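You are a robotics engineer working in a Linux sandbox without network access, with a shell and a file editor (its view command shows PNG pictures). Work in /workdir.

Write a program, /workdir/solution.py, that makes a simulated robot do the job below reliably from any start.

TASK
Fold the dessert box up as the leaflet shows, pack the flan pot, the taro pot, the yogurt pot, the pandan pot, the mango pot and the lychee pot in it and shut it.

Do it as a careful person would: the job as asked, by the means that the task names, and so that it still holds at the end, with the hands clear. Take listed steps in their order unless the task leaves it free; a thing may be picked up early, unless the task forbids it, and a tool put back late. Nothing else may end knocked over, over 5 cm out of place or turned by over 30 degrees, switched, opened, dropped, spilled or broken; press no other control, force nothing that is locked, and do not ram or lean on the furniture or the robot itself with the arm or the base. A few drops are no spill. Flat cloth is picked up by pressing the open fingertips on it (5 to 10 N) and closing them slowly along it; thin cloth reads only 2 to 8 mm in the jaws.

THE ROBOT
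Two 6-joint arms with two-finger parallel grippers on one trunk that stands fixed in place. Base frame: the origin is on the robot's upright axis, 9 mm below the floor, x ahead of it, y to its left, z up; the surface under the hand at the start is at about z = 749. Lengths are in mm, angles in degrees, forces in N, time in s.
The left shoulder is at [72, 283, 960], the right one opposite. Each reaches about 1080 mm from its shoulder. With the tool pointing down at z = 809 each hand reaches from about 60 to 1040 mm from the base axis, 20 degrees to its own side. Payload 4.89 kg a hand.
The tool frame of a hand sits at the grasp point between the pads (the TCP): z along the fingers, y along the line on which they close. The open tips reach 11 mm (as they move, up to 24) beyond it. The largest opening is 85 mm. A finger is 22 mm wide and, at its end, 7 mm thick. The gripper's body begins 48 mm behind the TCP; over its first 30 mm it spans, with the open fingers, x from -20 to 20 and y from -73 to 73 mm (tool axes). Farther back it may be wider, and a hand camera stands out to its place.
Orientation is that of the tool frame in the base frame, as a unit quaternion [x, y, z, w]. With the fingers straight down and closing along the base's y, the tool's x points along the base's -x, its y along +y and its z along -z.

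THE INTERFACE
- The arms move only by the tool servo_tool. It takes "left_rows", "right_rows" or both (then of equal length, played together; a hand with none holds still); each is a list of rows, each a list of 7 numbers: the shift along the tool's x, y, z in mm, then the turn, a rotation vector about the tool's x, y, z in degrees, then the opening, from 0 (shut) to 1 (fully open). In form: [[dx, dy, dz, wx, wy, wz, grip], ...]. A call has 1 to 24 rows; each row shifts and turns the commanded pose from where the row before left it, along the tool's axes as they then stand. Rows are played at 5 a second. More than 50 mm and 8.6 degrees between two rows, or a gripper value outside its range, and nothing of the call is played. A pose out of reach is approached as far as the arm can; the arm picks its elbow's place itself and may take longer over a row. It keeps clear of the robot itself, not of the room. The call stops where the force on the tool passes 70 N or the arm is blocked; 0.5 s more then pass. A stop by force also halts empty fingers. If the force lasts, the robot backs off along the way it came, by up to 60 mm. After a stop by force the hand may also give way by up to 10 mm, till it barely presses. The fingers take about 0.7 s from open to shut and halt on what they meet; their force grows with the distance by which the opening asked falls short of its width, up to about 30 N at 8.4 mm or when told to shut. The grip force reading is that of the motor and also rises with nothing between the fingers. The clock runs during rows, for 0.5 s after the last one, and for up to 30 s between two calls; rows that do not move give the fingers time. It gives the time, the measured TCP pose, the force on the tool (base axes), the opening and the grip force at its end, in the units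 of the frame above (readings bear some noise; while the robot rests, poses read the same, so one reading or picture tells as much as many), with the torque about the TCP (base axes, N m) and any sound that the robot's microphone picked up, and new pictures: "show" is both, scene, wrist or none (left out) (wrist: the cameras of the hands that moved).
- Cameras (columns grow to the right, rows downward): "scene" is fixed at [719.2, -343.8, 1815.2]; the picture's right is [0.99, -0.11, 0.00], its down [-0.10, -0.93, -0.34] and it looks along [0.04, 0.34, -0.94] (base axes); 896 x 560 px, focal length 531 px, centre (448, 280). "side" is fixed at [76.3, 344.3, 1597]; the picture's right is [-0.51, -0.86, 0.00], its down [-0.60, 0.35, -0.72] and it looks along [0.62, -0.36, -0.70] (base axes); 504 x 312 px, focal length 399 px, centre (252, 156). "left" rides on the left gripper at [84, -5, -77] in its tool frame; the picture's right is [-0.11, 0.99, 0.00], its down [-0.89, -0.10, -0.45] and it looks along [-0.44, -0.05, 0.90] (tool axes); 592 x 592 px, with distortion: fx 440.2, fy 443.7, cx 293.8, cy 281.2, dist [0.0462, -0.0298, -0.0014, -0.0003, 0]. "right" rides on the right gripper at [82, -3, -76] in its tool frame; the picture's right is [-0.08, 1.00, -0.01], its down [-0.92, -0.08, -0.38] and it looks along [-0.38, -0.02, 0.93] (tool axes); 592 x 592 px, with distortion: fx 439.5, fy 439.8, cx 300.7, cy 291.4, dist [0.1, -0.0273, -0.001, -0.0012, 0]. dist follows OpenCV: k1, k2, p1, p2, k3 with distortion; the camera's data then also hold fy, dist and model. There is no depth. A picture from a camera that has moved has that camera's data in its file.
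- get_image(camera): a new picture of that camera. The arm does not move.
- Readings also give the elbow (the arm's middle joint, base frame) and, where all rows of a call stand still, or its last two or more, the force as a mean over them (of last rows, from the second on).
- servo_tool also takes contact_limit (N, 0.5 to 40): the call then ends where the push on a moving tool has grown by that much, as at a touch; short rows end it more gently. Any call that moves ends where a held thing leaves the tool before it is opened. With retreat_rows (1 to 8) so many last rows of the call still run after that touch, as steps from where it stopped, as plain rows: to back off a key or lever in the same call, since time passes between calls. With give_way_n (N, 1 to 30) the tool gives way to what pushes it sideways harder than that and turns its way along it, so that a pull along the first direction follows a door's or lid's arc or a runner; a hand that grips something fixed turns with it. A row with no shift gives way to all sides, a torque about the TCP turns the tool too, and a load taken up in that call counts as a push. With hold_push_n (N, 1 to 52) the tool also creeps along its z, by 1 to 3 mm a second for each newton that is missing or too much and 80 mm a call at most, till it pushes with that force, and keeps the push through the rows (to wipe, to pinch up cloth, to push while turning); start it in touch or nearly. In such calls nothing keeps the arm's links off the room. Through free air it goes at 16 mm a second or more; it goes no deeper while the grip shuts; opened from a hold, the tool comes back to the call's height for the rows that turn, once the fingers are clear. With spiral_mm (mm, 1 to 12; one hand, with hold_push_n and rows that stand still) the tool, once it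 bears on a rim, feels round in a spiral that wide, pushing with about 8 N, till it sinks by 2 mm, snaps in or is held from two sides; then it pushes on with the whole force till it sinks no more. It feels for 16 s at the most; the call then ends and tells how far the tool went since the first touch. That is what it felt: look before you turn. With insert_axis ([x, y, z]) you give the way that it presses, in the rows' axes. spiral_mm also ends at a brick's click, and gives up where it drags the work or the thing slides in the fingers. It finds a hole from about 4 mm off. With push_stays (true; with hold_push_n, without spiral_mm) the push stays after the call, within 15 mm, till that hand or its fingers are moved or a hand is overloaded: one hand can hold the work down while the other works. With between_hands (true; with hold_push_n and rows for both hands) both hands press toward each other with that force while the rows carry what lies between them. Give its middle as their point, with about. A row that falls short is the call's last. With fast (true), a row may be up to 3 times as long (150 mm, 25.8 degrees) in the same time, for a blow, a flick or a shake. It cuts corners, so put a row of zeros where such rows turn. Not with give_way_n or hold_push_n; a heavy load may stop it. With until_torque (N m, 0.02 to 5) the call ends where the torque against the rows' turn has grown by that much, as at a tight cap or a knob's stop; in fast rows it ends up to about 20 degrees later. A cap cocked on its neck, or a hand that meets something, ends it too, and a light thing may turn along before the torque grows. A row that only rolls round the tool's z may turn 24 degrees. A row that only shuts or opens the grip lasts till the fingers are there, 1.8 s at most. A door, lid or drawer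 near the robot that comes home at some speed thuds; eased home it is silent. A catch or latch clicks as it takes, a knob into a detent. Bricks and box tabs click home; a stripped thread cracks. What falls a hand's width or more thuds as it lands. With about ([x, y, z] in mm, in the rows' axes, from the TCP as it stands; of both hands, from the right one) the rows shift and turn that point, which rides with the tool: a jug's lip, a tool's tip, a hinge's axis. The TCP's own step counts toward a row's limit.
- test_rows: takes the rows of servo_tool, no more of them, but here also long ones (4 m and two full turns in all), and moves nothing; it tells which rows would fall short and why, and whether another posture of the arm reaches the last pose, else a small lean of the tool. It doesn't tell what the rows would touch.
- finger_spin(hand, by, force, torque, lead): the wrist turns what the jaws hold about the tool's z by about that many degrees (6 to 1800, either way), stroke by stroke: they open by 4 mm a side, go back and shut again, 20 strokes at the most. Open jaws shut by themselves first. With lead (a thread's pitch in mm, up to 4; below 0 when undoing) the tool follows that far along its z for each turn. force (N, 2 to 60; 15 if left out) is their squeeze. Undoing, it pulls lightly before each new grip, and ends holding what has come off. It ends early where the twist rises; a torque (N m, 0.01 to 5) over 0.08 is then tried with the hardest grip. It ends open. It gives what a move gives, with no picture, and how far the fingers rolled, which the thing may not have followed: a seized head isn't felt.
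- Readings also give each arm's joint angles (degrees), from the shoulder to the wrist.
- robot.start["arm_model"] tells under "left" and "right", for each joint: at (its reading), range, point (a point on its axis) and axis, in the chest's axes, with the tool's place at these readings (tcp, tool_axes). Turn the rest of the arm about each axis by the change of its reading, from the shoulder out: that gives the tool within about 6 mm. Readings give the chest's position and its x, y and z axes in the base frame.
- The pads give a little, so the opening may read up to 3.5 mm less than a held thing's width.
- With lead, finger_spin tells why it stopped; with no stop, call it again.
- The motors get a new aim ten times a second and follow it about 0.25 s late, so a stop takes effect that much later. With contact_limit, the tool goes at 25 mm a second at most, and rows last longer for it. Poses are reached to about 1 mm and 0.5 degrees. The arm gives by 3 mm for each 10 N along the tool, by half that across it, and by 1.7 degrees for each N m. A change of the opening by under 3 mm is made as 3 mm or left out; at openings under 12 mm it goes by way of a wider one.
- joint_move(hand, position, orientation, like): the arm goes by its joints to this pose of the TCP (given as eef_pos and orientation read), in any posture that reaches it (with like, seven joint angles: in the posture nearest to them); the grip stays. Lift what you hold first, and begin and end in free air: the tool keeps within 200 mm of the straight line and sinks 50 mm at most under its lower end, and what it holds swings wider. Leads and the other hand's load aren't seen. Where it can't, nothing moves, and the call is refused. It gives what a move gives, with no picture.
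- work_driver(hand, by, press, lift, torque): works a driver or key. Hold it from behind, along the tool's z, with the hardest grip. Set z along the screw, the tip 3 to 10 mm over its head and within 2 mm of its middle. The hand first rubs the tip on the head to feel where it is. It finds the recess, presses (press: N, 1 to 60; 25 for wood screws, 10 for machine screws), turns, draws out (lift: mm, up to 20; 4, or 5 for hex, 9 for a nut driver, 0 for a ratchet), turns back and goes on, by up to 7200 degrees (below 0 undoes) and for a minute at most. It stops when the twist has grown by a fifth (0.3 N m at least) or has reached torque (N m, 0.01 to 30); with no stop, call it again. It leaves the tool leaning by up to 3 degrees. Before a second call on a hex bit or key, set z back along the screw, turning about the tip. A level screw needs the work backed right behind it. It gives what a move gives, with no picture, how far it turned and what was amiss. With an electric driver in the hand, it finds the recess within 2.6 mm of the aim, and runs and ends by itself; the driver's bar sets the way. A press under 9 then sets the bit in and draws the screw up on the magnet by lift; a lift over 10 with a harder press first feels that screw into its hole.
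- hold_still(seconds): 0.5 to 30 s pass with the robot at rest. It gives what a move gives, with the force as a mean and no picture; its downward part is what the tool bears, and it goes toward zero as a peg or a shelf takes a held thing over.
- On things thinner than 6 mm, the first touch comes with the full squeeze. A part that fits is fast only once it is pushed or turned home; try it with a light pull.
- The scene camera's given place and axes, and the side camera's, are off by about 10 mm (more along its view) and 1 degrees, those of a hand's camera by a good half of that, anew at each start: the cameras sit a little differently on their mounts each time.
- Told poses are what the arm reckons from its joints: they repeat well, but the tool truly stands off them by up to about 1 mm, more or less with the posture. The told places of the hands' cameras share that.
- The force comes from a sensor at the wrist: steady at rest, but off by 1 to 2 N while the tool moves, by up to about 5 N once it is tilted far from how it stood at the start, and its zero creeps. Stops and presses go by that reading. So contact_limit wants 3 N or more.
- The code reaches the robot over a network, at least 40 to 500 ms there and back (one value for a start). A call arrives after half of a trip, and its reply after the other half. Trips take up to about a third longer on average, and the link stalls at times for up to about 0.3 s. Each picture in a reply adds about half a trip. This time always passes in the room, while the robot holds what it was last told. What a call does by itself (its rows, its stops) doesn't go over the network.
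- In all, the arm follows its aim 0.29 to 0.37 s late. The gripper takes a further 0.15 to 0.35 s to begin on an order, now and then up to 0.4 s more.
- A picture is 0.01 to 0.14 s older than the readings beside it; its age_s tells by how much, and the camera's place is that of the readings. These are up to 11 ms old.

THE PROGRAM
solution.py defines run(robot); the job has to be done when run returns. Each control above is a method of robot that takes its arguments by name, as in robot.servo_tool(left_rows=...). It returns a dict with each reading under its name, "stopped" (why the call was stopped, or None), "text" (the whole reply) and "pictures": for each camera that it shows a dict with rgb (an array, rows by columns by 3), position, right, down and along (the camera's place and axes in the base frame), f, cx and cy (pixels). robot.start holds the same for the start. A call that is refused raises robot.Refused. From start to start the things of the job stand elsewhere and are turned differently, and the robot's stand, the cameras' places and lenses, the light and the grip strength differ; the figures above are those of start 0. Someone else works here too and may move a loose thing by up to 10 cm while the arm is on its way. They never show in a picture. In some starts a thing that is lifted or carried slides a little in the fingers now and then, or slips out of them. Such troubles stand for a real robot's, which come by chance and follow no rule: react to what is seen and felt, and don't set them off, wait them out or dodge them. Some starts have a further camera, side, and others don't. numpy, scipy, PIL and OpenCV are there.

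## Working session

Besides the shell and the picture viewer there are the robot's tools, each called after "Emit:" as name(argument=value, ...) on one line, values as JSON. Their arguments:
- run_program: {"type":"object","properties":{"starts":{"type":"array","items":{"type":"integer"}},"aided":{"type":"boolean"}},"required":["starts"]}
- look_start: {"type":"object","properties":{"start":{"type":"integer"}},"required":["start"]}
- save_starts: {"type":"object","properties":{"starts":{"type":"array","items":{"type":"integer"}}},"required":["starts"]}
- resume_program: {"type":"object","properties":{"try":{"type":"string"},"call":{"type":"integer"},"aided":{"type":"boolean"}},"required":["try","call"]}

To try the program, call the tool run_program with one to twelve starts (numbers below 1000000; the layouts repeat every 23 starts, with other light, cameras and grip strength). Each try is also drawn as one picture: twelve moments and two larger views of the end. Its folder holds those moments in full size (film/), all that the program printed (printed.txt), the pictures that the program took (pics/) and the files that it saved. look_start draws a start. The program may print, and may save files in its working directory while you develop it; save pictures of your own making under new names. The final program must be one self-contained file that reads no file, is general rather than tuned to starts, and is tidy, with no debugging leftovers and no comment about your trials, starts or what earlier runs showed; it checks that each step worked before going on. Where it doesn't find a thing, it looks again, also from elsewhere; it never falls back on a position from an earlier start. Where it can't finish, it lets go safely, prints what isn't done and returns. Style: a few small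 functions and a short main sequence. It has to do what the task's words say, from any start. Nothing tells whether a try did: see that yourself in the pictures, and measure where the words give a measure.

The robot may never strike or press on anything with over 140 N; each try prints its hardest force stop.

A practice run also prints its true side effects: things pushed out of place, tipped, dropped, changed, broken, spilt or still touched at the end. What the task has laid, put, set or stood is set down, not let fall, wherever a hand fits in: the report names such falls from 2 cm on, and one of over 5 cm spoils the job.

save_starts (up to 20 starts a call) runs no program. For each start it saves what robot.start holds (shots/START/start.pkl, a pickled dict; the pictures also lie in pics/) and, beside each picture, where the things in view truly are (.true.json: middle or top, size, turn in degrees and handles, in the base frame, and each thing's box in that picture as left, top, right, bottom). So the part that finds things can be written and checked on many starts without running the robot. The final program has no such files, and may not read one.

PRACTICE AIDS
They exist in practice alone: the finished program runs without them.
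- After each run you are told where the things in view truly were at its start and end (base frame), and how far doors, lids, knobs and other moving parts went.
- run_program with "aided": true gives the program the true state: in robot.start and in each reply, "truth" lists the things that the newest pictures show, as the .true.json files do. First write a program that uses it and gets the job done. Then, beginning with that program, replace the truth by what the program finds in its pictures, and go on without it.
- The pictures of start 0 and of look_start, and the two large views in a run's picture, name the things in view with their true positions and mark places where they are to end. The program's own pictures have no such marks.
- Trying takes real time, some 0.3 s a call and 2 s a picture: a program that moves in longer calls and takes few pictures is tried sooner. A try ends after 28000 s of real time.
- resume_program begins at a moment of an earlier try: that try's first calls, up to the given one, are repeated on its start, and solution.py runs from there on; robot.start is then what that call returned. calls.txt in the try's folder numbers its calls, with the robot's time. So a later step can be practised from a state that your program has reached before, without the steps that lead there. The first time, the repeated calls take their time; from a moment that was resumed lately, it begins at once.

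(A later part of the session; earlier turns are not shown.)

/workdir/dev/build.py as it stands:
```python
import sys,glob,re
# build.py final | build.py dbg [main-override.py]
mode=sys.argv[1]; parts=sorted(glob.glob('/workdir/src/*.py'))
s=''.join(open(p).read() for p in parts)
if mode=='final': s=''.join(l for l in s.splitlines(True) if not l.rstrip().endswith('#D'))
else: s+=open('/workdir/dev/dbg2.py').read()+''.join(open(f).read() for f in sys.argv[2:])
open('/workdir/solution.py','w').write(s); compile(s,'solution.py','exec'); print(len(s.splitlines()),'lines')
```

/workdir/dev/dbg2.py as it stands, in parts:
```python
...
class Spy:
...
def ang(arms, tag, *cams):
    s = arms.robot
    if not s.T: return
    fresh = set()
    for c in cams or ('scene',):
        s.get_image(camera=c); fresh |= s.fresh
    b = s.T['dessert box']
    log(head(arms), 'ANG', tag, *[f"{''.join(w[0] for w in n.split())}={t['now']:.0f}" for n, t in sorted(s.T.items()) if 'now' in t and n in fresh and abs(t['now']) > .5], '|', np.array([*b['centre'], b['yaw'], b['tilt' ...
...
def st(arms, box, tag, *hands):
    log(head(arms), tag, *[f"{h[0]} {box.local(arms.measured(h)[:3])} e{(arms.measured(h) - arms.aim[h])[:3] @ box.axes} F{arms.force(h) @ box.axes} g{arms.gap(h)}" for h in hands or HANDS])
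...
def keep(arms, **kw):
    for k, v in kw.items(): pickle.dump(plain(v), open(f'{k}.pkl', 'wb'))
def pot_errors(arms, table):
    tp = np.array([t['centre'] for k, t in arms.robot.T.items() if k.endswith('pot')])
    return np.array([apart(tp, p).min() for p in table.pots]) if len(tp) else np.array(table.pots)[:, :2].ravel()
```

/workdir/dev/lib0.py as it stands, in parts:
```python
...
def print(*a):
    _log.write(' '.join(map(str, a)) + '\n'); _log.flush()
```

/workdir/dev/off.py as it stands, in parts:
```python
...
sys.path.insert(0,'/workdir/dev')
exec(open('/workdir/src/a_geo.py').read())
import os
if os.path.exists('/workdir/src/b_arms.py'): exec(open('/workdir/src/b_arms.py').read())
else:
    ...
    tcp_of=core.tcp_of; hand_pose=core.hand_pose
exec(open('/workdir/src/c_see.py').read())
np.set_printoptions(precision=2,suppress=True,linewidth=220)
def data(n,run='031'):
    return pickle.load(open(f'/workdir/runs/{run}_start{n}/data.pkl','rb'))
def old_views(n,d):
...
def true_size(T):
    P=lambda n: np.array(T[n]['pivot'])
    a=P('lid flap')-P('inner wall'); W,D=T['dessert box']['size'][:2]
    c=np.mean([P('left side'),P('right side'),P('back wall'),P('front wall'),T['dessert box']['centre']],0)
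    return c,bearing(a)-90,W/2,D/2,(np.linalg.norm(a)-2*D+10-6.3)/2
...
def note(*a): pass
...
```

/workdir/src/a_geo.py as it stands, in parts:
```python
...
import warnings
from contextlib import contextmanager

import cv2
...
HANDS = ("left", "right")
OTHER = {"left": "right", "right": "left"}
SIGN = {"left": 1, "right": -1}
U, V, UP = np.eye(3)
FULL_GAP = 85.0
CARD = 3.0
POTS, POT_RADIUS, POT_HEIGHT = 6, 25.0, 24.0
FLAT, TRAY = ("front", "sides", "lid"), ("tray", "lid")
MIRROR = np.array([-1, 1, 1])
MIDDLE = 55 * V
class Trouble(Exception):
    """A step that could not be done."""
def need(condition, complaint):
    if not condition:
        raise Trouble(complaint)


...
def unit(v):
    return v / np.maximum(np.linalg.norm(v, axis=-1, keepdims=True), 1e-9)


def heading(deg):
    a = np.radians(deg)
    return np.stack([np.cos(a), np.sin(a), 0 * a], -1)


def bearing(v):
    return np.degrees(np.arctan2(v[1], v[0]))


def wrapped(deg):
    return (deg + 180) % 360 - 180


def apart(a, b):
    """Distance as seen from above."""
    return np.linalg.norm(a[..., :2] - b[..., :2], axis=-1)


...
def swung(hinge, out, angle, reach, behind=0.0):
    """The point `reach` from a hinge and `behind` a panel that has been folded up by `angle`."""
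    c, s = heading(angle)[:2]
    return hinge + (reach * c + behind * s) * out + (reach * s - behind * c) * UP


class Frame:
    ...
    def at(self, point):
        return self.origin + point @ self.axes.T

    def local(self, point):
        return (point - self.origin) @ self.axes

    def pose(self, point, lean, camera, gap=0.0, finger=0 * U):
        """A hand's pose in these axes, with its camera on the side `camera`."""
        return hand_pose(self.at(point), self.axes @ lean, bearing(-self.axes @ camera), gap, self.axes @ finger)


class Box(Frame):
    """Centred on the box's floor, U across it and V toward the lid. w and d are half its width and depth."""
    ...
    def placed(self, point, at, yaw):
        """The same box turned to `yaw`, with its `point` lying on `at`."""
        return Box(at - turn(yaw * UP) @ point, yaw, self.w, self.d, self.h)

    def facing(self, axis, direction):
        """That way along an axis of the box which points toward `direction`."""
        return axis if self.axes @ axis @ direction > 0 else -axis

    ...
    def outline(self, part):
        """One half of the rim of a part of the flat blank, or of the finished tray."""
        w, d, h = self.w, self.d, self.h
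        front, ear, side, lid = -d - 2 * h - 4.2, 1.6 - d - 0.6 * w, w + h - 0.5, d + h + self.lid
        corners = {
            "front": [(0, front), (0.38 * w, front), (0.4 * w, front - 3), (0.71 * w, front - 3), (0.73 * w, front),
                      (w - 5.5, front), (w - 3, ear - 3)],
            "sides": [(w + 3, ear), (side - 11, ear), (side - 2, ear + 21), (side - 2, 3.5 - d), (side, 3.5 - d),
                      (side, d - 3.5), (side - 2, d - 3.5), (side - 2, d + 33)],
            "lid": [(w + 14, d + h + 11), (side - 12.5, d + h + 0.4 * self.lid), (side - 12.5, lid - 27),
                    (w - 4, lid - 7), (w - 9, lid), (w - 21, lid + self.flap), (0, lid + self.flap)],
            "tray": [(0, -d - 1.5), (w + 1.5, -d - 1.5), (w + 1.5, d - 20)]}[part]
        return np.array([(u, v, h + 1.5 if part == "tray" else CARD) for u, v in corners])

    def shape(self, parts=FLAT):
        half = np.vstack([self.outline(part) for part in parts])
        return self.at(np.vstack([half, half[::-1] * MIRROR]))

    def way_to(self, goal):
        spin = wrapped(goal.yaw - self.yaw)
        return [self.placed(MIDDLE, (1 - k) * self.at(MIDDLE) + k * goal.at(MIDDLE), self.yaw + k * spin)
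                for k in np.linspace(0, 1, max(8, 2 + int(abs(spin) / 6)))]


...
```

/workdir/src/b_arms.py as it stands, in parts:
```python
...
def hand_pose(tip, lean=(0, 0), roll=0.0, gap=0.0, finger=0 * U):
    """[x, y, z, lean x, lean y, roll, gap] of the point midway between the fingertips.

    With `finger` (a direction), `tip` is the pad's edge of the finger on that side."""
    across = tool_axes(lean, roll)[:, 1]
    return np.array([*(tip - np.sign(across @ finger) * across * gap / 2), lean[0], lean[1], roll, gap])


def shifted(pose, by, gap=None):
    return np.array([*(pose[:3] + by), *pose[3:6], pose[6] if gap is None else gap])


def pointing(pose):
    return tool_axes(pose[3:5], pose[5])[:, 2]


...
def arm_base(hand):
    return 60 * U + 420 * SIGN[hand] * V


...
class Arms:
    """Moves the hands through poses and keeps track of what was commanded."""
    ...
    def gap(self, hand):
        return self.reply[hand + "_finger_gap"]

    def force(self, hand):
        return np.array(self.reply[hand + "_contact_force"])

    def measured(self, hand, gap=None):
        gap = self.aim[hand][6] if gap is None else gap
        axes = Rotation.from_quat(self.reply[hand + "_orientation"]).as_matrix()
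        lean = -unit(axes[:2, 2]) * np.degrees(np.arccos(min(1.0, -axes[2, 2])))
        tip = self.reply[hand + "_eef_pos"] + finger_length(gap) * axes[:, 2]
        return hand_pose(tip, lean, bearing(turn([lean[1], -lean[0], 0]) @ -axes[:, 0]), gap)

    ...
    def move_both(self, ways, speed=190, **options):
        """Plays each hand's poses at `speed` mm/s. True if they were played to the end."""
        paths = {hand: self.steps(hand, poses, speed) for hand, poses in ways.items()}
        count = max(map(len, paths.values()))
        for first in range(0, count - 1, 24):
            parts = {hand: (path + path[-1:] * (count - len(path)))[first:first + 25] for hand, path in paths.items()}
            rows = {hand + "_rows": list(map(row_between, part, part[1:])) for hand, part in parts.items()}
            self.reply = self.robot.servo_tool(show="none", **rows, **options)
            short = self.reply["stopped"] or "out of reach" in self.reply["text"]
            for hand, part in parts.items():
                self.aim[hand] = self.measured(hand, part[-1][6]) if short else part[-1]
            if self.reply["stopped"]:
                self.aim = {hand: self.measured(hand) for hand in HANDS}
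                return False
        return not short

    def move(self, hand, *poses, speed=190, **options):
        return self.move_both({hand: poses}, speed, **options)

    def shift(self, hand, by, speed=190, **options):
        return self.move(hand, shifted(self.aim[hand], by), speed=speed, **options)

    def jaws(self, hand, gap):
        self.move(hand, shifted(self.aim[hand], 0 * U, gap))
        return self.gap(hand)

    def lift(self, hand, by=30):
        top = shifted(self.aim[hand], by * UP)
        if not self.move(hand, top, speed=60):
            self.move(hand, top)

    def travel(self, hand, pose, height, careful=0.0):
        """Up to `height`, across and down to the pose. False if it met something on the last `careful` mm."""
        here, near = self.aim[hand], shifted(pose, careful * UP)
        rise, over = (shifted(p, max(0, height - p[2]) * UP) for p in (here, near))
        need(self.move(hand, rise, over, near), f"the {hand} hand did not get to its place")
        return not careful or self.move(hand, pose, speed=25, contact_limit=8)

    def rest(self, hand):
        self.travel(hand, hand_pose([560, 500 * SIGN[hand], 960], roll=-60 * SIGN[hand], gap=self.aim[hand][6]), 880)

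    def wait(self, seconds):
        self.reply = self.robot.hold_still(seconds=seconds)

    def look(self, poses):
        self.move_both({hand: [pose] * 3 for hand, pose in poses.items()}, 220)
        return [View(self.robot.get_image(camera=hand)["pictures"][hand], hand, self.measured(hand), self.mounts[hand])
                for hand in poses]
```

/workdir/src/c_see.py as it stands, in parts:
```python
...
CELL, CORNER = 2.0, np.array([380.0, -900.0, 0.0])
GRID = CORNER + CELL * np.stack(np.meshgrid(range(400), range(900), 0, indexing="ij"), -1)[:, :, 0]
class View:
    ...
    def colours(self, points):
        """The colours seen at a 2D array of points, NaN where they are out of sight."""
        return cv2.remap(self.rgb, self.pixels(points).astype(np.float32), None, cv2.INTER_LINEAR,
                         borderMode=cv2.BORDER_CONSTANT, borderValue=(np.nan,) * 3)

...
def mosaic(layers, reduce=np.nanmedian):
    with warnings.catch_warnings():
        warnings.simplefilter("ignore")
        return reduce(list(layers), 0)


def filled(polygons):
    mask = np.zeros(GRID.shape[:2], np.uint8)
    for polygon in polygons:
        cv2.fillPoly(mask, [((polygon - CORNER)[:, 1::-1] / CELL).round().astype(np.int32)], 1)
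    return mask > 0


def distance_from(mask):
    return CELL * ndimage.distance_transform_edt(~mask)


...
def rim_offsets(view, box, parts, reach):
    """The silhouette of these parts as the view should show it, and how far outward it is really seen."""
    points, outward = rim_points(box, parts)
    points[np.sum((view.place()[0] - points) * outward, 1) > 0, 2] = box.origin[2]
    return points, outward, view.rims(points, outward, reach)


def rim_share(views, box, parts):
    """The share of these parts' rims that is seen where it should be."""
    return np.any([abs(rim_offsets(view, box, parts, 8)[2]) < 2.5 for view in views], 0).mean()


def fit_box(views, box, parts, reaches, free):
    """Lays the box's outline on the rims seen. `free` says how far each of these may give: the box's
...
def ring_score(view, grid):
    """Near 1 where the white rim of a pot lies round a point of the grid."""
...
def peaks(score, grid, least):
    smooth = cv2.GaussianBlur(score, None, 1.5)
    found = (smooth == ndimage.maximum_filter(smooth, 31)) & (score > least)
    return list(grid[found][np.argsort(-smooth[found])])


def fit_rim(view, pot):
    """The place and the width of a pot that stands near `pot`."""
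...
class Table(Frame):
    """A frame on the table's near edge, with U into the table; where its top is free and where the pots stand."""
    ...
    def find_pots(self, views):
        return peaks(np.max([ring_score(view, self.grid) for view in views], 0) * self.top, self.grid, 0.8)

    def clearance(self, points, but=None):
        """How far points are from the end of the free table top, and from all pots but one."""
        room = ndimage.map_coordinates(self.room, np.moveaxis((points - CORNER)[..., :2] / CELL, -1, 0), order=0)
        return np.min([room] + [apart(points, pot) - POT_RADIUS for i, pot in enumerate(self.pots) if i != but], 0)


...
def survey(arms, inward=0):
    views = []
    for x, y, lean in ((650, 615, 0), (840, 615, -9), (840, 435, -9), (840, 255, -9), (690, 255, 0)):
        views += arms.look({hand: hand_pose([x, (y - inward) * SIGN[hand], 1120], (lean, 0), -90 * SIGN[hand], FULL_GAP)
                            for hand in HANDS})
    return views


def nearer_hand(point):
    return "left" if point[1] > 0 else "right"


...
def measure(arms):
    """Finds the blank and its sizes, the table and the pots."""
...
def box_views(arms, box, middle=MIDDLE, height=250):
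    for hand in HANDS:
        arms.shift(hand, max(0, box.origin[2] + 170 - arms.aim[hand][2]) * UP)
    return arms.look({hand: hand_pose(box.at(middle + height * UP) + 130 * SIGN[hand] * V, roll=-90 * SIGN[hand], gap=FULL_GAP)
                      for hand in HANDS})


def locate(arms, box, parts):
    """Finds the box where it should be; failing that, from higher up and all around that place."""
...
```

View /workdir/tmp/a.png

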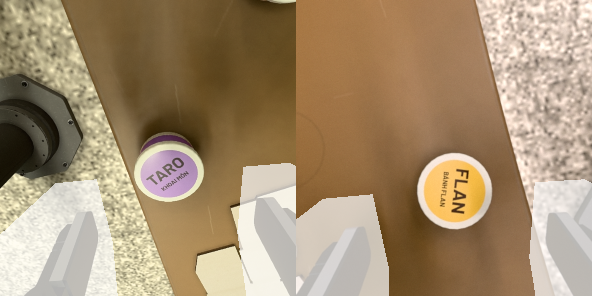

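```bash
cd /workdir && cat > src/d_plan.py <<'E'


# ---------------------------------------------------------------- planning

def overhang(box, table):
    """The side and the end of the blank that lie toward the table's edge, and the hand at that end."""
    side, end = (box.facing(axis, -table.axes @ U) for axis in (U, V))
    return side, end, nearer_hand(box.axes @ end @ table.axes)


class Stops:
    """Where the box lies in turn, `along` the table's edge, so that what is folded next juts out over it."""

    def __init__(self, box, table, along):
        def lying(point, depth, spin):
            return box.placed(point, table.at(depth * U + along * V), table.yaw + spin)

        side, end, _ = overhang(box, table)
        jut = box.axes @ (MIDDLE - (box.w + box.h) * side - 45 * end) @ table.axes @ U
        self.side_out = lying(MIDDLE, jut - 37, box.yaw - table.yaw)
        self.front_out = lying(0 * V, 25, -90)
        self.halfway = lying(MIDDLE, 90, 0 if box.axes @ V @ table.axes @ V > 0 else 180)
        self.lid_out = lying((box.d + box.h + box.lid - 60) * V, 0, 90)
        self.packing = lying(box.d * V, 18, 90)

    def sweep(self, box):
        """A map of how far each place is from all that the box and the low fingers pass over."""
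        legs = ((box, self.side_out, FLAT), (self.side_out, self.front_out, FLAT), (self.front_out, self.halfway, TRAY),
                (self.halfway, self.lid_out, TRAY))
        ears = self.front_out.at(np.array([U + V, U - V, -U - V, V - U]) * [box.w + 85, box.d + 55, 0])
        return distance_from(filled([ears] + [b.shape(parts) for start, goal, parts in legs for b in start.way_to(goal)]))

    def far_strain(self, hand):
        side = self.lid_out.side(hand)
        return strain(hand, self.lid_out.pose(90 * side, 0 * U, side))

    def strain(self):
        packing = [strain(hand, self.packing.pose(-30 * self.packing.side(hand) - 55 * V, 0 * U, V)) for hand in HANDS]
        return max(*packing, min(map(self.far_strain, HANDS)))


def pot_hands(table):
    """The hand for each pot: half of them lie toward either side."""
    middle = np.median([pot[1] for pot in table.pots])
    return [nearer_hand(pot - middle * V) for pot in table.pots]


def parking(table, sweep):
    """Free places for the pots that are in the way or hard to reach, and how cramped these are."""
    grid, clear = table.grid[::4, ::4], sweep[::4, ::4]
    moves, cramped = [], 0
    for i, (pot, hand) in enumerate(zip(table.pots, pot_hands(table))):
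        if clear.flat[apart(grid, pot).argmin()] > POT_RADIUS + 20 and apart(pot, arm_base(hand)) < 860:
            continue
        stretch = apart(grid, arm_base(hand))
        room = np.min([clear, table.clearance(grid, i), 890 - stretch, stretch - 380]
                      + [apart(grid, spot) - POT_RADIUS for _, _, spot in moves], 0)
        best = (30 * np.minimum(room, 62) - apart(grid, pot)).argmax()
        moves.append((i, hand, grid.reshape(-1, 3)[best]))
        cramped += max(0, 60 - room.flat[best])
    return moves, cramped


def plan(box, table):
    """The place along the edge that both hands reach, clear of the leaflet and with the fewest pots in the way."""
    plans = []
    for along in range(-240, 241, 15):
        stops = Stops(box, table, along)
        if stops.strain() < 1.015:
            sweep = stops.sweep(box)
            moves, cramped = parking(table, sweep)
            behind = table.room[(sweep == 0) & (table.local(table.grid)[..., 0] > 280) & ~filled([box.shape()])]
            tight = max(0, 15 - behind.min(initial=15)) + np.sqrt(np.sum(behind == 0)) + 1500 * max(0, stops.strain() - 0.99)
            plans.append((10 * len(moves) + cramped + tight + apart(box.origin, stops.side_out.origin) / 30, along, stops, moves))
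    need(plans, "the table is out of reach")
    log("plan", min(plans)[:2], [(i, hand, spot[:2]) for i, hand, spot in min(plans)[3]])  #D
    return min(plans)[2:]
E
cat > tmp/t9.py <<'E'
exec(open('dev/off.py').read())
log=print
def draw(views,b,t):
    t0=time.time(); stops,moves=plan(b,t); print(round(time.time()-t0,1),'s strain',round(stops.strain(),3))
    im=np.nan_to_num(mosaic(v.colours(t.grid) for v in views))[:,:,::-1].clip(0,255).astype(np.uint8).copy()
    for m,c in ((t.room>0,(0,255,0)),(stops.sweep(b)==0,(0,255,255)),(filled([stops.side_out.shape()]),(255,0,0)),(filled([stops.lid_out.shape(TRAY)]),(255,0,255))): im[m^ndimage.binary_erosion(m,iterations=2)]=c
    px=lambda p:tuple(((p-CORNER)[1::-1]/CELL).astype(int).tolist())
    for i,h,s in moves: cv2.arrowedLine(im,px(t.pots[i]),px(s),(0,0,255),2); cv2.circle(im,px(s),13,(0,0,255),2)
    return cv2.resize(im[::-1,::-1],None,fx=.7,fy=.7,interpolation=cv2.INTER_AREA)
if __name__=='__main__':
  ims=[]
  for n in (0,3,9,13,15,19,21,24):
    d=data(n); vs,m=old_views(n,d)
    c,yaw,w,dd,h=true_size(d['T']); b=Box([*c[:2],d['touch']-2.3],yaw,w,dd,h)
    use=[v for v in vs if v.tag in('survey','low')]
    b,s=fit_box(use,b,FLAT,(20,12,7,4),[30,30,0,10,10,10,5]+[4,4,8,.5,.5,.5]*2)
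    t=Table(use[:8],b); t.pots=[np.array([*q['centre'][:2],b.origin[2]]) for k,q in d['T'].items() if k.endswith('pot')]
    ims.append(draw(use[:8],b,t))
  cv2.imwrite('tmp/a.png',np.vstack([np.hstack(ims[i:i+2]) for i in (0,2,4,6)]))
E
python3 tmp/t9.py
```

```text
plan (np.float64(32.49790260090447), -45) [(0, 'right', array([ 724., -356.])), (4, 'right', array([ 852., -324.])), (5, 'right', array([ 884., -412.]))]
0.8 s strain 0.929
plan (np.float64(57.226727229605494), -15) [(0, 'left', array([876., 300.])), (1, 'right', array([ 628., -540.])), (3, 'right', array([ 868., -596.])), (4, 'left', array([788., 316.])), (5, 'left', array([844., 380.]))]
0.4 s strain 0.988
plan (np.float64(31.806396777216417), -30) [(0, 'left', array([884., 340.])), (2, 'left', array([884., 428.])), (3, 'right', array([ 828., -372.]))]
0.9 s strain 0.916
plan (np.float64(35.790038631640506), -120) [(0, 'left', array([852., 180.])), (1, 'left', array([700., 188.])), (5, 'left', array([780., 236.]))]
0.7 s strain 0.986
plan (np.float64(13.87833873127763), -45) [(5, 'right', array([ 788., -372.]))]
0.5 s strain 0.943
plan (np.float64(57.108763920358435), 105) [(0, 'right', array([ 636., -252.])), (1, 'right', array([ 860., -220.])), (4, 'left', array([796., 596.])), (5, 'right', array([ 756., -252.]))]
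0.8 s strain 0.98
plan (np.float64(12.514852406657184), 30) [(0, 'left', array([884., 404.]))]
0.6 s strain 0.915
plan (np.float64(21.667262670590574), 60) [(0, 'left', array([780., 396.])), (1, 'right', array([ 884., -380.]))]
0.6 s strain 0.975
```

View /workdir/tmp/a.png

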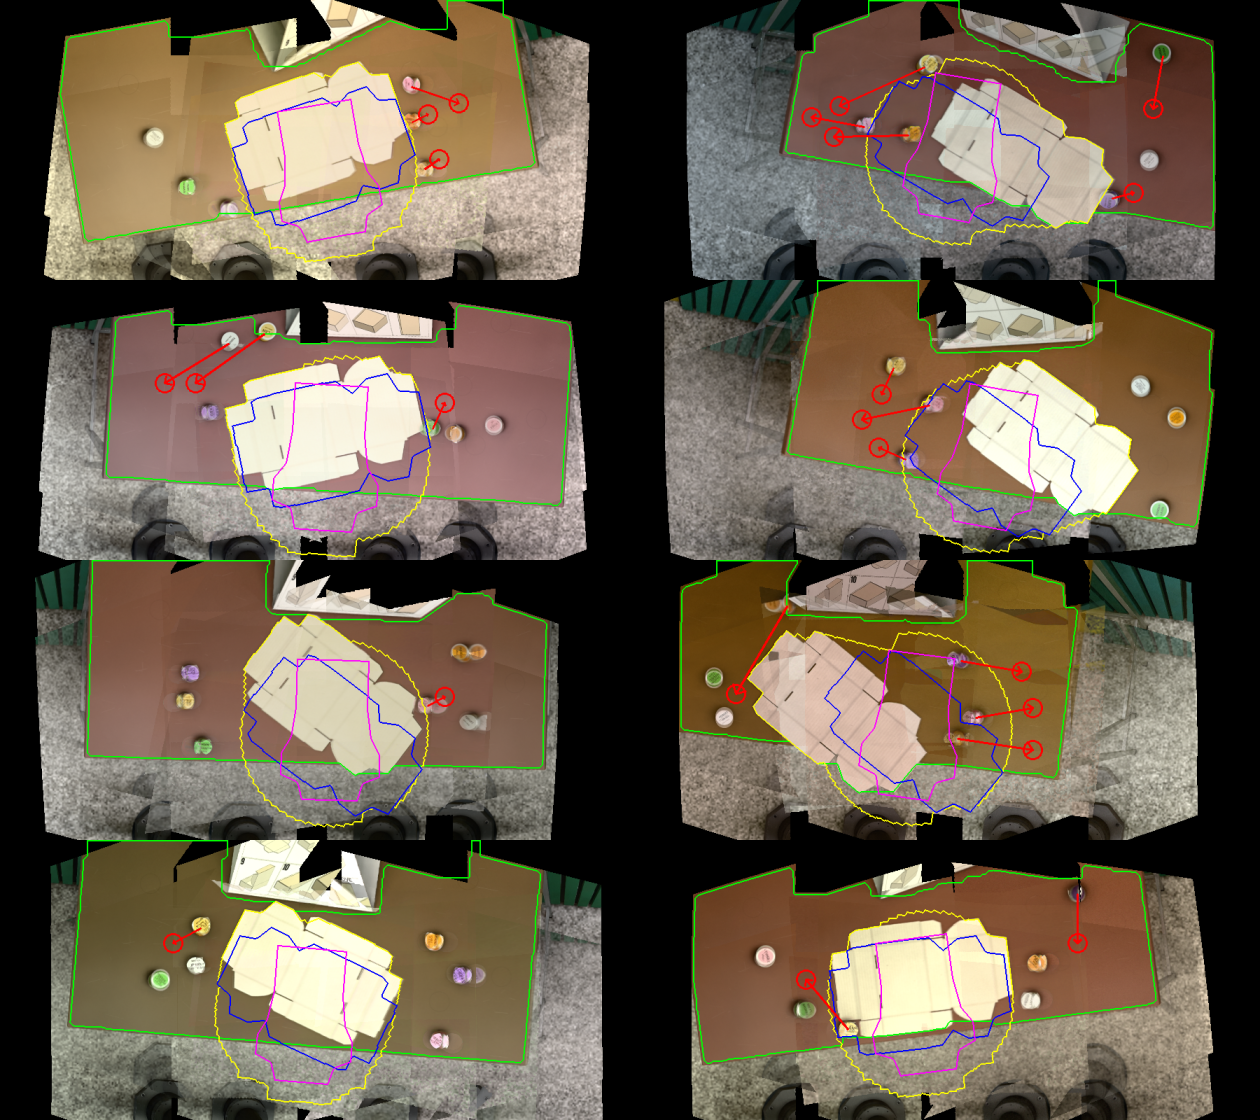

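```bash
cd /workdir && python3 - <<'E'
s=open('src/a_geo.py').read()
s=s.replace('''FLAT, TRAY = ("front", "sides", "lid"), ("tray", "lid")''','''FLAT, ENDS, TRAY = ("front", "sides", "lid"), ("front", "lid"), ("front top", "side tops")
OPEN = TRAY + ("lid",)''')
s=s.replace('''            "tray": [(0, -d - 1.5), (w + 1.5, -d - 1.5), (w + 1.5, d - 20)]}[part]''','''            "front top": [(0, -d - 1.5), (w, -d - 1.5)],
            "side tops": [(w + 1.5, 5 - d), (w + 1.5, d - 20)]}[part]''').replace('if part == "tray" else','if part in TRAY else')
open('src/a_geo.py','w').write(s)
s=open('src/d_plan.py').read()
s=s.replace('TRAY','OPEN').replace('pose(90 * side,','pose(70 * side - 7 * V,').replace('lying(box.d * V, 18, 90)','lying(box.d * V, 10, 90)')
open('src/d_plan.py','w').write(s)
E
sed -i 's/shape(TRAY)/shape(OPEN)/' tmp/t9.py
cat > src/e_fold.py <<'E'


# ---------------------------------------------------------------- holding and shifting the box

@contextmanager
def pressing(arms, box, hand):
    """Meanwhile the hand presses the card under its tips on the table."""
    arms.shift(hand, (box.origin[2] - 10.5 - arms.aim[hand][2]) * UP, speed=35)
    st(arms, box, "hold", hand)  #D
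    need(arms.force(hand)[2] > 12 and arms.measured(hand)[2] < box.origin[2] + 8, "the box could not be held down")
    yield
    arms.lift(hand)
    arms.rest(hand)


def holding(arms, box, hand, point, away, lean=10):
    arms.rest(OTHER[hand])
    free = arms.travel(hand, box.pose(point + 30 * UP, lean * away, away, 40), box.origin[2] + 90, 40)
    need(free, "something lies where the box is to be held")
    return pressing(arms, box, hand)


def rocking(arms, box, hand, out, reach):
    """Rocks the box about the foot of its back wall until the part toward `out` lies flat, and holds that."""
    side = box.side(hand)
    arc = [box.pose(swung(box.d * V + 25 * side, out, a, reach, -4), 12 * side, side) for a in np.linspace(66, 0, 12)]
    arms.rest(OTHER[hand])
    arms.travel(hand, arc[0], box.origin[2] + 220)
    arms.move(hand, *arc, speed=60)
    return pressing(arms, box, hand)


def grip_wall(arms, box, hand, pose, depth):
    arms.rest(OTHER[hand])
    need(arms.travel(hand, pose, box.origin[2] + 120, depth + 10) and arms.jaws(hand, 0) > CARD / 2, "a wall could not be gripped")


def release(arms, hand):
    arms.jaws(hand, 50)
    arms.lift(hand, 50)


def drag(arms, box, goal):
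    hand, way = nearer_hand(box.origin), goal.origin - box.origin
    arms.rest(OTHER[hand])
    arms.travel(hand, hand_pose(box.at(20 * V + 20 * UP)), box.origin[2] + 85)
    arms.shift(hand, -22 * UP, speed=30)
    arms.shift(hand, way + 7 * unit(way), speed=80)
    arms.lift(hand)


def carry(arms, box, goal, walls=(U, -U)):
    """Slides the box to the goal by one of these side walls, with the hand and grip that strain least."""
    ways = [(hand, [b.pose(box.w * wall + 20 * V + (box.h - 32) * UP, 0 * U, camera) for b in box.way_to(goal)])
            for hand in HANDS for wall in walls for camera in (V, -V)]
    hand, way = min(ways, key=lambda option: max(strain(option[0], pose) for pose in option[1]))
    grip_wall(arms, box, hand, shifted(way[0], 0 * U, 60), 32)
    arms.move(hand, *way, speed=90)
    st(arms, goal, "carried", hand)  #D
    release(arms, hand)


def bring(arms, box, goal, parts, shift, *how):
    for _ in range(3):
        shift(arms, box, goal, *how)
        box = locate(arms, goal, parts)
        if apart(box.origin, goal.origin) < 8 and abs(wrapped(box.yaw - goal.yaw)) < 5:
            return box
    raise Trouble("the box could not be slid to the table's edge")


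# ---------------------------------------------------------------- folding

def lay_over(arms, box, hand, hinge, out, length, camera, angle, seconds, away=0 * U):
    """Folds up a panel that juts over the table's edge, holds the crease, and feels that the panel came along."""
    hinge = hinge + CARD / 2 * UP

    def at(fold, reach):
        lean = np.interp(fold, [10, 70], [40, 10 if length < 70 else 25]) * out + np.interp(fold, [20, 90], [0, 1]) * away
        return box.pose(swung(hinge, out, fold, reach, CARD / 2), lean, camera, np.interp(fold, [50, 130, 160], [60, 30, 20]), out)

    def arc(first, last):
        return [at(fold, length - 12) for fold in np.linspace(first, last, 2 + int(abs(last - first) / 9))]

    def missing():
        pose = arms.measured(hand)
        pad = box.local(hand_pose(pose[:3], pose[3:5], *pose[5:], -box.axes @ out)[:3]) - hinge
        return angle - np.degrees(np.arctan2(pad[2], pad @ out))

    below, upright = -np.degrees(16 / length), min(angle, 100)
    arms.travel(hand, shifted(at(0, length + 12), 25 * UP), box.origin[2] + 100)
    arms.move(hand, at(below, length + 12), *arc(below, angle + 3), speed=max(55, length / 2))
    for _ in range(5):
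        if missing() < 2 or np.linalg.norm(arms.force(hand)) > 35:
            break
        arms.shift(hand, -min(6, missing() + 2) * UP, speed=20)
    st(arms, box, f"sweep {angle - missing():.0f}", hand); ang(arms, "folded", hand)  #D
    arms.wait(seconds)
    pinch = box.pose(swung(hinge, out, upright, length - 14), (90 - upright) * out + away, camera)
    arms.move(hand, *arc(angle, upright), shifted(pinch, -10 * box.axes @ out, 23), pinch, pinch, pinch, speed=80)
    st(arms, box, "pinch", hand)  #D
    need(arms.gap(hand) > CARD / 2, "a panel slipped off the finger")
    arms.move(hand, *arc(upright, angle / 2), speed=80)
    ang(arms, "released", hand)  #D


def fold_ear(arms, box, hand, end):
    """Swings an ear inward with shut jaws, then creases it between the jaws against its side wall."""
    side = box.side(hand)

    def at(inside, beyond, gap=0, z=box.h - 32, lean=3):
        return box.pose((box.w - inside) * side + (box.d - 3.5 + beyond) * end + z * UP, lean * side, -V, gap, -side)

    low = [at(*point, 0, 9, 15) for point in ((-72, 26), (-55, 44), (-30, 54), (0, 54), (18, 44))]
    need(arms.travel(hand, low[0], box.origin[2] + 85, 50), "something lies beside an ear")
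    arms.move(hand, *low, at(28, 28), at(30, 19), at(30, 19, 54), speed=60)
    arms.move(hand, at(27, 0, 52), at(24, -22, 50), at(15, -24, 17), speed=50)
    st(arms, box, f"ear {arms.reply[hand + '_finger_force']}", hand)  #D
    arms.move(hand, *[at(1.5, -24, 0)] * 3, speed=30)
    st(arms, box, "ear", hand)  #D
    need(arms.gap(hand) > 1.5 * CARD, "an ear did not fold in")
    arms.move(hand, at(24, -22, 50), at(27, 0, 52), at(27, 22, 52), speed=50)
    ang(arms, "released", hand)  #D


def roll_front(arms, box, hand):
    """Raises the front wall, rolls the inner wall over the ears and presses its tabs home."""
    side = box.side(hand)
    lay_over(arms, box, hand, 40 * side - box.d * V, -V, 2 * box.h + 5, side, 90, 1)
    foot = 40 * side - box.d * V + CARD / 2 * UP
    top = foot + (box.h - 0.7) * UP

    def at(point, lean, gap=70):
        return box.pose(point, -lean * V, side, gap, V)

    arms.travel(hand, at(swung(foot, -V, 22, 2 * box.h + 35), 45), box.origin[2] + 130)
    arms.move(hand, *[at(swung(foot, -V, a, box.h + 38, 4), 45) for a in range(30, 91, 10)], speed=70)
    arms.move(hand, *[at(swung(top, -V, a, 38, 4), 45 - (a - 90) / 4.5) for a in range(105, 181, 15)], speed=40)
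    st(arms, box, "over", hand); ang(arms, "over", hand)  #D
    for a, reach in ((180, 32), (200, 32), (220, 33), (230, box.h - 18), (240, box.h - 12), (250, box.h - 10)):
        tip, lean = swung(top + 7 * V, -V, a, reach, CARD / 2), (270 - a) / 4
        arms.move(hand, at(tip, lean, (tip[1] + box.d + 2) / np.cos(np.radians(lean))), speed=20)
        st(arms, box, f"down {a}", hand)  #D
        need(arms.force(hand)[2] < 25, "the inner wall jammed")
    arms.move(hand, box.pose(foot + 3.5 * V + 17 * UP, 0 * V, side, 6), speed=15)
    st(arms, box, "pinch", hand)  #D
    need(arms.gap(hand) < 4 * CARD, "the inner wall did not go home")
    clicked = "click" in arms.reply["text"]
    release(arms, hand)
    arms.move(hand, box.pose(top + 3.5 * V + 10 * UP, 0 * V, side))
    arms.shift(hand, -21 * UP, speed=25)
    st(arms, box, "press", hand)  #D
    need(clicked or "click" in arms.reply["text"], "the inner wall's tabs did not click")
    arms.lift(hand)


def fold_tray(arms, box, table, stops):
    side, end, hand = overhang(box, table)
    box = bring(arms, box, stops.side_out, FLAT, drag)
    with holding(arms, box, OTHER[hand], -50 * end - 25 * side, -end, 20):
        lay_over(arms, box, hand, box.w * side + 45 * end, side, box.h, end, 157, 4)
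    box = bring(arms, box, stops.front_out, ENDS, carry, [side])
    hand = nearer_hand(-box.axes @ side)
    with holding(arms, box, OTHER[hand], 8 * V + 42 * side, side):
        lay_over(arms, box, hand, -box.w * side - (box.d - 17) * V, -side, box.h, -V, 157, 4)
        for end in (-V, V):
            fold_ear(arms, box, hand, end)
    with holding(arms, box, hand, 8 * V - 42 * side, -side):
        for end in (V, -V):
            fold_ear(arms, box, OTHER[hand], end)
    box = locate(arms, box, ENDS)
    with holding(arms, box, OTHER[hand], 62 * V - 14 * side, side, 17):
        roll_front(arms, box, hand)
    return box


def fold_lid(arms, box, stops):
    """Creases the back wall, the wings and the flap. The flap keeps some spring, which will hold the lid shut."""
    carry(arms, box, stops.halfway)
    box = bring(arms, stops.halfway, stops.lid_out, OPEN, carry)
    far = min(HANDS, key=stops.far_strain)
    near, side, lid_end = OTHER[far], -box.side(far), (box.d + box.h + box.lid) * V
    with holding(arms, box, far, -40 * side, -side):
        lay_over(arms, box, near, 50 * side + box.d * V, V, box.h + box.lid + box.flap, side, 88, 2)
        arms.shift(near, 50 * UP + 30 * box.axes @ V)
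    for hand in (far, near):
        with rocking(arms, box, OTHER[hand], V, box.h + box.lid - 86):
            lay_over(arms, box, hand, lid_end - 35 * V + (box.w - 4) * box.side(hand), box.side(hand), box.h - 8, V, 162, 4)
            if hand == near:
                lay_over(arms, box, hand, lid_end + 40 * side, V, box.flap, side, 97, 2, 12 * side)
    with rocking(arms, box, far, -V, 75):
        pass
    return bring(arms, box, stops.packing, TRAY, carry)
E
cat > src/f_pack.py <<'E'


# ---------------------------------------------------------------- the pots

def pot_pose(pot, roll, lean, gap=FULL_GAP):
    """The hand astride a pot's rim, leant away from its camera's side."""
    tip = pot + (9 + lean / 35) * UP - 11 * np.tan(np.radians(lean)) * heading(roll)
    return hand_pose(tip, lean * heading(roll), roll, gap)


def freest_roll(table, i, hand, lean, wanted):
    def cost(roll):
        fingers_and_camera = table.pots[i] + 45 * heading(roll + np.array([90, 180, 270]))
        return (1000 * max(strain(hand, pot_pose(table.pots[i], roll, lean)), 0.98) + 0.02 * abs(wrapped(roll - wanted))
                - min(table.clearance(fingers_and_camera, i).min(), 30))

    return min(range(0, 360, 5), key=cost)


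def follow_pot(arms, table, i, view):
    """Updates a pot's place from this view, or else from a new survey. True if it stood where it was thought to."""
    def unclaimed(places):
        return [p for p in places if all(apart(p, pot) > POT_RADIUS for j, pot in enumerate(table.pots) if j != i)]

    was = table.pots[i]
    around = was + GRID[:140, :140] - GRID[70, 70]
    seen = unclaimed(peaks(ring_score(view, around), around, 0.75))
    found = seen or unclaimed(table.find_pots(survey(arms)))
    need(found, "a pot was lost from sight")
    table.pots[i] = min(found, key=lambda p: apart(p, was))
    return bool(seen) and apart(table.pots[i], was) < 10


def take_pot(arms, table, i, hand, lean, wanted):
    """Looks at the pot from close by and grips it. Gives its width."""
    for _ in range(5):
        roll = freest_roll(table, i, hand, lean, wanted)
        astride = pot_pose(table.pots[i], roll, lean)
        back = -pointing(astride)
        arms.travel(hand, shifted(astride, 50 * back), table.origin[2] + 110)
        view, = arms.look({hand: arms.aim[hand]})
        if follow_pot(arms, table, i, view):
            table.pots[i], width = fit_rim(view, table.pots[i])
            astride = pot_pose(table.pots[i], roll, lean, width + 14)
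            arms.move(hand, shifted(astride, 30 * back))
            if arms.move(hand, astride, speed=25, contact_limit=8) and arms.jaws(hand, width - 7) > width - 5.5:
                note(arms, f"took {i} {hand[0]}", None, table.pots[i][:2], pot_errors(arms, table)[i], "roll", roll, "w", width, arms.gap(hand), arms.reply[hand + "_finger_force"])  #D
                return width
            arms.jaws(hand, width + 14)
        note(arms, "pot missed", None, i, table.pots[i], arms.gap(hand))  #D
    raise Trouble("a pot could not be gripped")


def move_pot(arms, table, i, hand, lean, roll, way_for):
    """Carries a pot low along the way that `way_for` gives for its width, and sets it down at the end."""
    for _ in range(3):
        width = take_pot(arms, table, i, hand, lean, roll)
        *way, down = [pot_pose(place, roll, lean, width - 7) for place in way_for(width)]
        if arms.move(hand, shifted(arms.aim[hand], 36 * UP), *way, shifted(down, 28 * UP), speed=130) and arms.gap(hand) > width - 5.5:
            arms.move(hand, shifted(down, -1.5 * UP), speed=25, contact_limit=6)
            note(arms, "put", None, arms.measured(hand)[:3] - down[:3], arms.force(hand), arms.gap(hand))  #D
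            seated = arms.measured(hand)[2] < down[2] + 8
            arms.jaws(hand, width + 5)
            arms.lift(hand, 60)
            need(seated, "a pot did not get down to its place")
            table.pots[i] = np.append(way_for(width)[-1][:2], table.origin[2])
            return
        note(arms, "SLIPPED", None, arms.aim[hand], arms.gap(hand))  #D
        table.pots[i] = np.append(arms.aim[hand][:2], table.origin[2])
    raise Trouble("a pot kept slipping from the fingers")


def park(arms, table, moves):
    for i, hand, spot in sorted(moves, key=lambda move: move[1]):
        arms.rest(OTHER[hand])
        lean = 35 if apart(table.pots[i], arm_base(hand)) > 880 else 0
        roll = freest_roll(table, i, hand, lean, -60 * SIGN[hand])
        roll += bearing(spot - arm_base(hand)) - bearing(table.pots[i] - arm_base(hand))
        move_pot(arms, table, i, hand, lean, roll, lambda width: [spot + 36 * UP, spot])


def way_in(box, side, row, corner, width):
    """A pot's way over a side wall to its place, in two rows of three that leave room for the wings and the flap."""
    back = max(box.d - 17 - width / 2, 28 + 1.5 * width - box.d)
    v = (back if row > 0 else back - width - 3) * V
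    place, high = v + corner * min(width + 8, box.w - 39) * side, (box.h + 12) * UP
    return box.at(np.array([v + (box.w + 65) * side + high, place + high, place + CARD * UP]))


def pack(arms, box, table):
    hands = pot_hands(table)
    waiting = {hand: [i for i in range(POTS) if hands[i] == hand] for hand in HANDS}
    for hand, row, corner in (("left", -1, 0), ("right", 1, 0), ("right", 1, 1), ("right", -1, 1), ("left", -1, 1), ("left", 1, 1)):
        side = box.side(hand)
        arms.rest(OTHER[hand])
        roll = bearing(-box.axes @ (side + row * V if corner else V))
        move_pot(arms, table, waiting[hand].pop(), hand, 25 * corner, roll, partial(way_in, box, side, row, corner))
    keep(arms, packed=box_views(arms, box, 0 * V), packbox=box, places=table.pots)  #D
    log(*[f"{n[:4]}{box.local(np.array(t['centre']))}/{t['tilt']}" for n, t in arms.robot.T.items() if n.endswith("pot")])  #D


# ---------------------------------------------------------------- shutting

def lifting_pose(box, camera, angle):
    """Shut jaws under the lid's end, when back wall and lid have together been folded by `angle`."""
    foot = box.d * V + CARD / 2 * UP
    hinge, reach = (foot, box.h + box.lid - 15) if angle < 90 else (foot + box.h * UP, box.lid - 15)
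    point = swung(hinge, V, angle, reach, CARD / 2)
    return box.pose(swung(point, V, -45, np.interp(angle, [45, 135], [12, 2])), 45 * V, camera)


def forked_pose(box, camera, ajar, slack=0):
    """One finger on the lid and the other behind the back wall, so that the box can't slide away."""
    top = box.d * V + (box.h + CARD / 2) * UP
    on_lid, behind = swung(top, V, 180 - ajar, 66, CARD / 2), top + (CARD / 2 + slack) * V - 12 * UP
    across = on_lid - behind
    return box.pose((on_lid + behind) / 2, np.degrees(np.arctan2(across[2], -across[1])) * V, camera, np.linalg.norm(across))


def guiding_pose(box, side, ajar, fold):
    """Shut jaws against the flap, folding it by `fold`."""
    hinge = swung(box.d * V + (box.h + CARD / 2) * UP, V, 180 - ajar, box.lid)
    knuckle = swung(hinge, V, 180 - ajar + fold, box.flap - 9.5 - 11 * np.radians(max(fold - 58, 0)), 12.5)
    pose = box.pose(knuckle, 15 * side - 12 * V, side)
    return shifted(pose, 11 * pointing(pose))


def shut(arms, box, front):
    back, side = OTHER[front], box.side(front)
    corner = (box.w - 30) * side - (box.d - 3.5) * V + (box.h - 21) * UP
    grip_wall(arms, box, front, box.pose(corner, 30 * side, side, 36), 21)
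    arms.travel(back, shifted(lifting_pose(box, -side, 20), 45 * box.axes @ V), box.origin[2] + 200)
    arms.move(back, *[lifting_pose(box, -side, a) for a in range(20, 111, 10)], speed=90)
    st(arms, box, "110"); ang(arms, "110")  #D
    arms.jaws(front, 30)
    arms.shift(front, box.axes @ (40 * UP + 25 * side), speed=60)
    arms.shift(front, 100 * box.axes @ side)
    arms.move(back, *[lifting_pose(box, -side, a) for a in (120, 130, 140)], speed=60)
    ang(arms, "140")  #D
    arms.move(back, forked_pose(box, -side, 38, 10), speed=50)
    arms.move(back, forked_pose(box, -side, 34), forked_pose(box, -side, 29), speed=30)
    st(arms, box, "fork", back); ang(arms, "fork")  #D
    arms.travel(front, guiding_pose(box, side, 29, 30), box.origin[2] + 170)
    arms.move(front, *[guiding_pose(box, side, 29, fold) for fold in range(49, 106, 8)], speed=30)
    st(arms, box, "guide"); ang(arms, "guide", "scene", front)  #D
    arms.move_both({front: [guiding_pose(box, side, 18, 105)], back: [forked_pose(box, -side, 18)]}, speed=15)
    arms.move(back, forked_pose(box, -side, 14), speed=15)
    st(arms, box, "in"); ang(arms, "in", "scene", front)  #D
    arms.shift(front, box.axes @ (10 * UP - 25 * V), speed=40)
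    arms.move(back, *[forked_pose(box, -side, ajar) for ajar in (8, 3, 0, -4)], speed=15)
    st(arms, box, "close", back); ang(arms, "close", "scene", front)  #D
    arms.wait(3)
    arms.shift(back, box.axes @ (15 * UP + 8 * V), speed=40)
    ang(arms, "let go", "scene", front)  #D


def is_shut(arms, box, hand):
    """Seen low from behind, only a lid that is down leaves the top of the front wall in sight."""
    arms.rest(OTHER[hand])
    views = arms.look({hand: box.pose((box.d + 90) * V + 170 * UP, 15 * V, V, FULL_GAP)})
    keep(arms, shut=views, shutbox=box); note(arms, "shut", None, rim_offsets(views[0], box, ["front top"], 20)[2])  #D
    return rim_share(views, box, ["front top"]) > 0.5
E
cat > src/g_main.py <<'E'


# ---------------------------------------------------------------- the job

def withdraw(arms):
    for hand in HANDS:
        with suppress(Trouble, arms.robot.Refused):
            arms.jaws(hand, min(FULL_GAP, arms.gap(hand) + 10))
            arms.lift(hand, 60)
            arms.rest(hand)


def run(robot):
    robot = Spy(robot)  #D
    arms, to_do = Arms(robot), ["fold the box", "pack the pots", "shut the lid"]
    try:
        box, table = measure(arms)
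        stops, moves = plan(box, table)
        park(arms, table, moves)
        keep(arms, table=table, box=box)  #D
        box = fold_tray(arms, box, table, stops)
        box = fold_lid(arms, box, stops)
        to_do.pop(0)
        pack(arms, box, table)
        to_do.pop(0)
        hand = min(HANDS, key=stops.far_strain)
        shut(arms, locate(arms, box, TRAY), hand)
        need(is_shut(arms, locate(arms, box, TRAY), hand), "the lid did not stay down")
    except (Trouble, robot.Refused) as trouble:
        print(f"Not done: {', '.join(to_do)} ({trouble}).")
    withdraw(arms)
E
python3 - <<'E'
s=open('/workdir/src/a_geo.py').read()
s=s.replace('from contextlib import contextmanager\n','from contextlib import contextmanager, suppress\nfrom functools import partial\n')
open('/workdir/src/a_geo.py','w').write(s)
s=open('/workdir/src/b_arms.py').read()
# both hands' paths are stretched to the same length
s=s.replace('''        for first in range(0, count - 1, 24):
            parts = {hand: (path + path[-1:] * (count - len(path)))[first:first + 25] for hand, path in paths.items()}
''','''        paths = {hand: ndimage.zoom(path, (count / len(path), 1), order=1, mode="nearest") for hand, path in paths.items()}
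        for first in range(0, count - 1, 24):
            parts = {hand: path[first:first + 25] for hand, path in paths.items()}
''')
s=s.replace('''        self.travel(hand, hand_pose([560, 500 * SIGN[hand], 960], roll=-60 * SIGN[hand], gap=self.aim[hand][6]), 880)
''','''        pose = hand_pose([560, 500 * SIGN[hand], 960], roll=-60 * SIGN[hand], gap=self.aim[hand][6])
        if apart(pose, self.aim[hand]) > 10:
            self.travel(hand, pose, 900)
''')
open('/workdir/src/b_arms.py','w').write(s)
s=open('/workdir/src/c_see.py').read()
s=s.replace('''    views = []
    for x, y, lean in''','''    arms.rise()
    views = []
    for x, y, lean in''').replace('''    for hand in HANDS:
        arms.shift(hand, max(0, box.origin[2] + 170 - arms.aim[hand][2]) * UP)
''','''    arms.rise()
''')
open('/workdir/src/c_see.py','w').write(s)
s=open('/workdir/src/b_arms.py').read()
s=s.replace('''    def rest(self''','''    def rise(self):
        for hand in HANDS:
            if self.aim[hand][2] < CRUISE:
                self.shift(hand, (CRUISE - self.aim[hand][2]) * UP)

    def rest(self''').replace('pose, 900)','pose, CRUISE)')
open('/workdir/src/b_arms.py','w').write(s)
s=open('/workdir/src/a_geo.py').read()
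s=s.replace('FULL_GAP = 85.0\n','FULL_GAP = 85.0\nCRUISE = 910.0\n')
open('/workdir/src/a_geo.py','w').write(s)
E
python3 dev/build.py dbg
```

```text
1062 lines
```

Emit:
run_program(starts=[0], aided=true)

```text
start 0: the program ran to its end; ended at 229 s after 154 calls; force stops 0; side effects: none; picture: runs/033_start0/film.png
truly, at the start (base frame, mm): dessert box middle [788.0, 56.0, 751.0], turned -161.0 degrees; flan pot middle [696.0, -315.0, 761.0], turned 79.0 degrees; dessert box inside top [789.0, 54.0, 752.0], turned -161.0 degrees; taro pot middle [584.0, 251.0, 761.0], turned 36.0 degrees; yogurt pot middle [782.0, 470.0, 761.0], turned -134.0 degrees; pandan pot middle [647.0, 366.0, 761.0], turned -178.0 degrees; mango pot middle [830.0, -280.0, 761.0], turned 77.0 degrees; lychee pot middle [931.0, -278.0, 761.0], turned 177.0 degrees; dessert box right lid wing middle [737.0, -171.0, 751.0], turned to 0.0 degrees (shut 90.0, open 0.0); dessert box right back ear middle [695.0, -81.0, 751.0], turned to 0.0 degrees (shut 90.0, open 0.0); dessert box lid middle [850.0, -129.0, 751.0], turned to -0.0 degrees (shut 90.0, open 0.0); dessert box lid flap middle [879.0, -215.0, 751.0], turned to 0.0 degrees (shut 90.0, open 0.0); dessert box right side middle [663.0, 13.0, 751.0], turned to 0.0 degrees (shut 90.0, open 0.0); dessert box back wall middle [820.0, -39.0, 751.0], turned to -0.0 degrees (shut 90.0, open 0.0); dessert box inner wall middle [738.0, 206.0, 751.0], turned to -0.0 degrees (shut 90.0, open 0.0); dessert box wall top middle [747.0, 178.0, 751.0], turned to -0.0 degrees (shut 90.0, open 0.0)
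truly, at the end (base frame, mm): dessert box middle [788.0, 56.0, 751.0], turned -161.0 degrees; flan pot middle [723.0, -356.0, 761.0], turned 75.0 degrees; dessert box inside top [789.0, 54.0, 752.0], turned -161.0 degrees; taro pot middle [584.0, 251.0, 761.0], turned 36.0 degrees; yogurt pot middle [782.0, 470.0, 761.0], turned -134.0 degrees; pandan pot middle [647.0, 366.0, 761.0], turned -178.0 degrees; mango pot middle [830.0, -280.0, 761.0], turned 77.0 degrees; lychee pot middle [883.0, -347.0, 761.0], turned 173.0 degrees; dessert box inner wall middle [738.0, 206.0, 751.0], turned to -0.0 degrees (shut 90.0, open 0.0); dessert box right lid wing middle [737.0, -171.0, 751.0], turned to 0.0 degrees (shut 90.0, open 0.0); dessert box wall top middle [747.0, 178.0, 751.0], turned to -0.0 degrees (shut 90.0, open 0.0)
truly, parts that move: dessert box right lid wing turns from 90 (shut) to 0 (open) degrees: 0 at the start, 0 to 0 on the way, 0 at the end; dessert box right back ear turns from 90 (shut) to 0 (open) degrees: 0 at the start, 0 to 0 on the way, 0 at the end; dessert box lid turns from 90 (shut) to 0 (open) degrees: -0 at the start, -0 to -0 on the way, -0 at the end; dessert box lid flap turns from 90 (shut) to 0 (open) degrees: 0 at the start, 0 to 0 on the way, 0 at the end; dessert box right side turns from 90 (shut) to 0 (open) degrees: 0 at the start, 0 to 0 on the way, 0 at the end; dessert box back wall turns from 90 (shut) to 0 (open) degrees: -0 at the start, -0 to -0 on the way, 0 at the end; dessert box inner wall turns from 90 (shut) to 0 (open) degrees: -0 at the start, -0 to -0 on the way, -0 at the end; dessert box wall top turns from 90 (shut) to 0 (open) degrees: -0 at the start, -0 to -0 on the way, -0 at the end
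Not done: fold the box, pack the pots, shut the lid (a pot could not be gripped).
```

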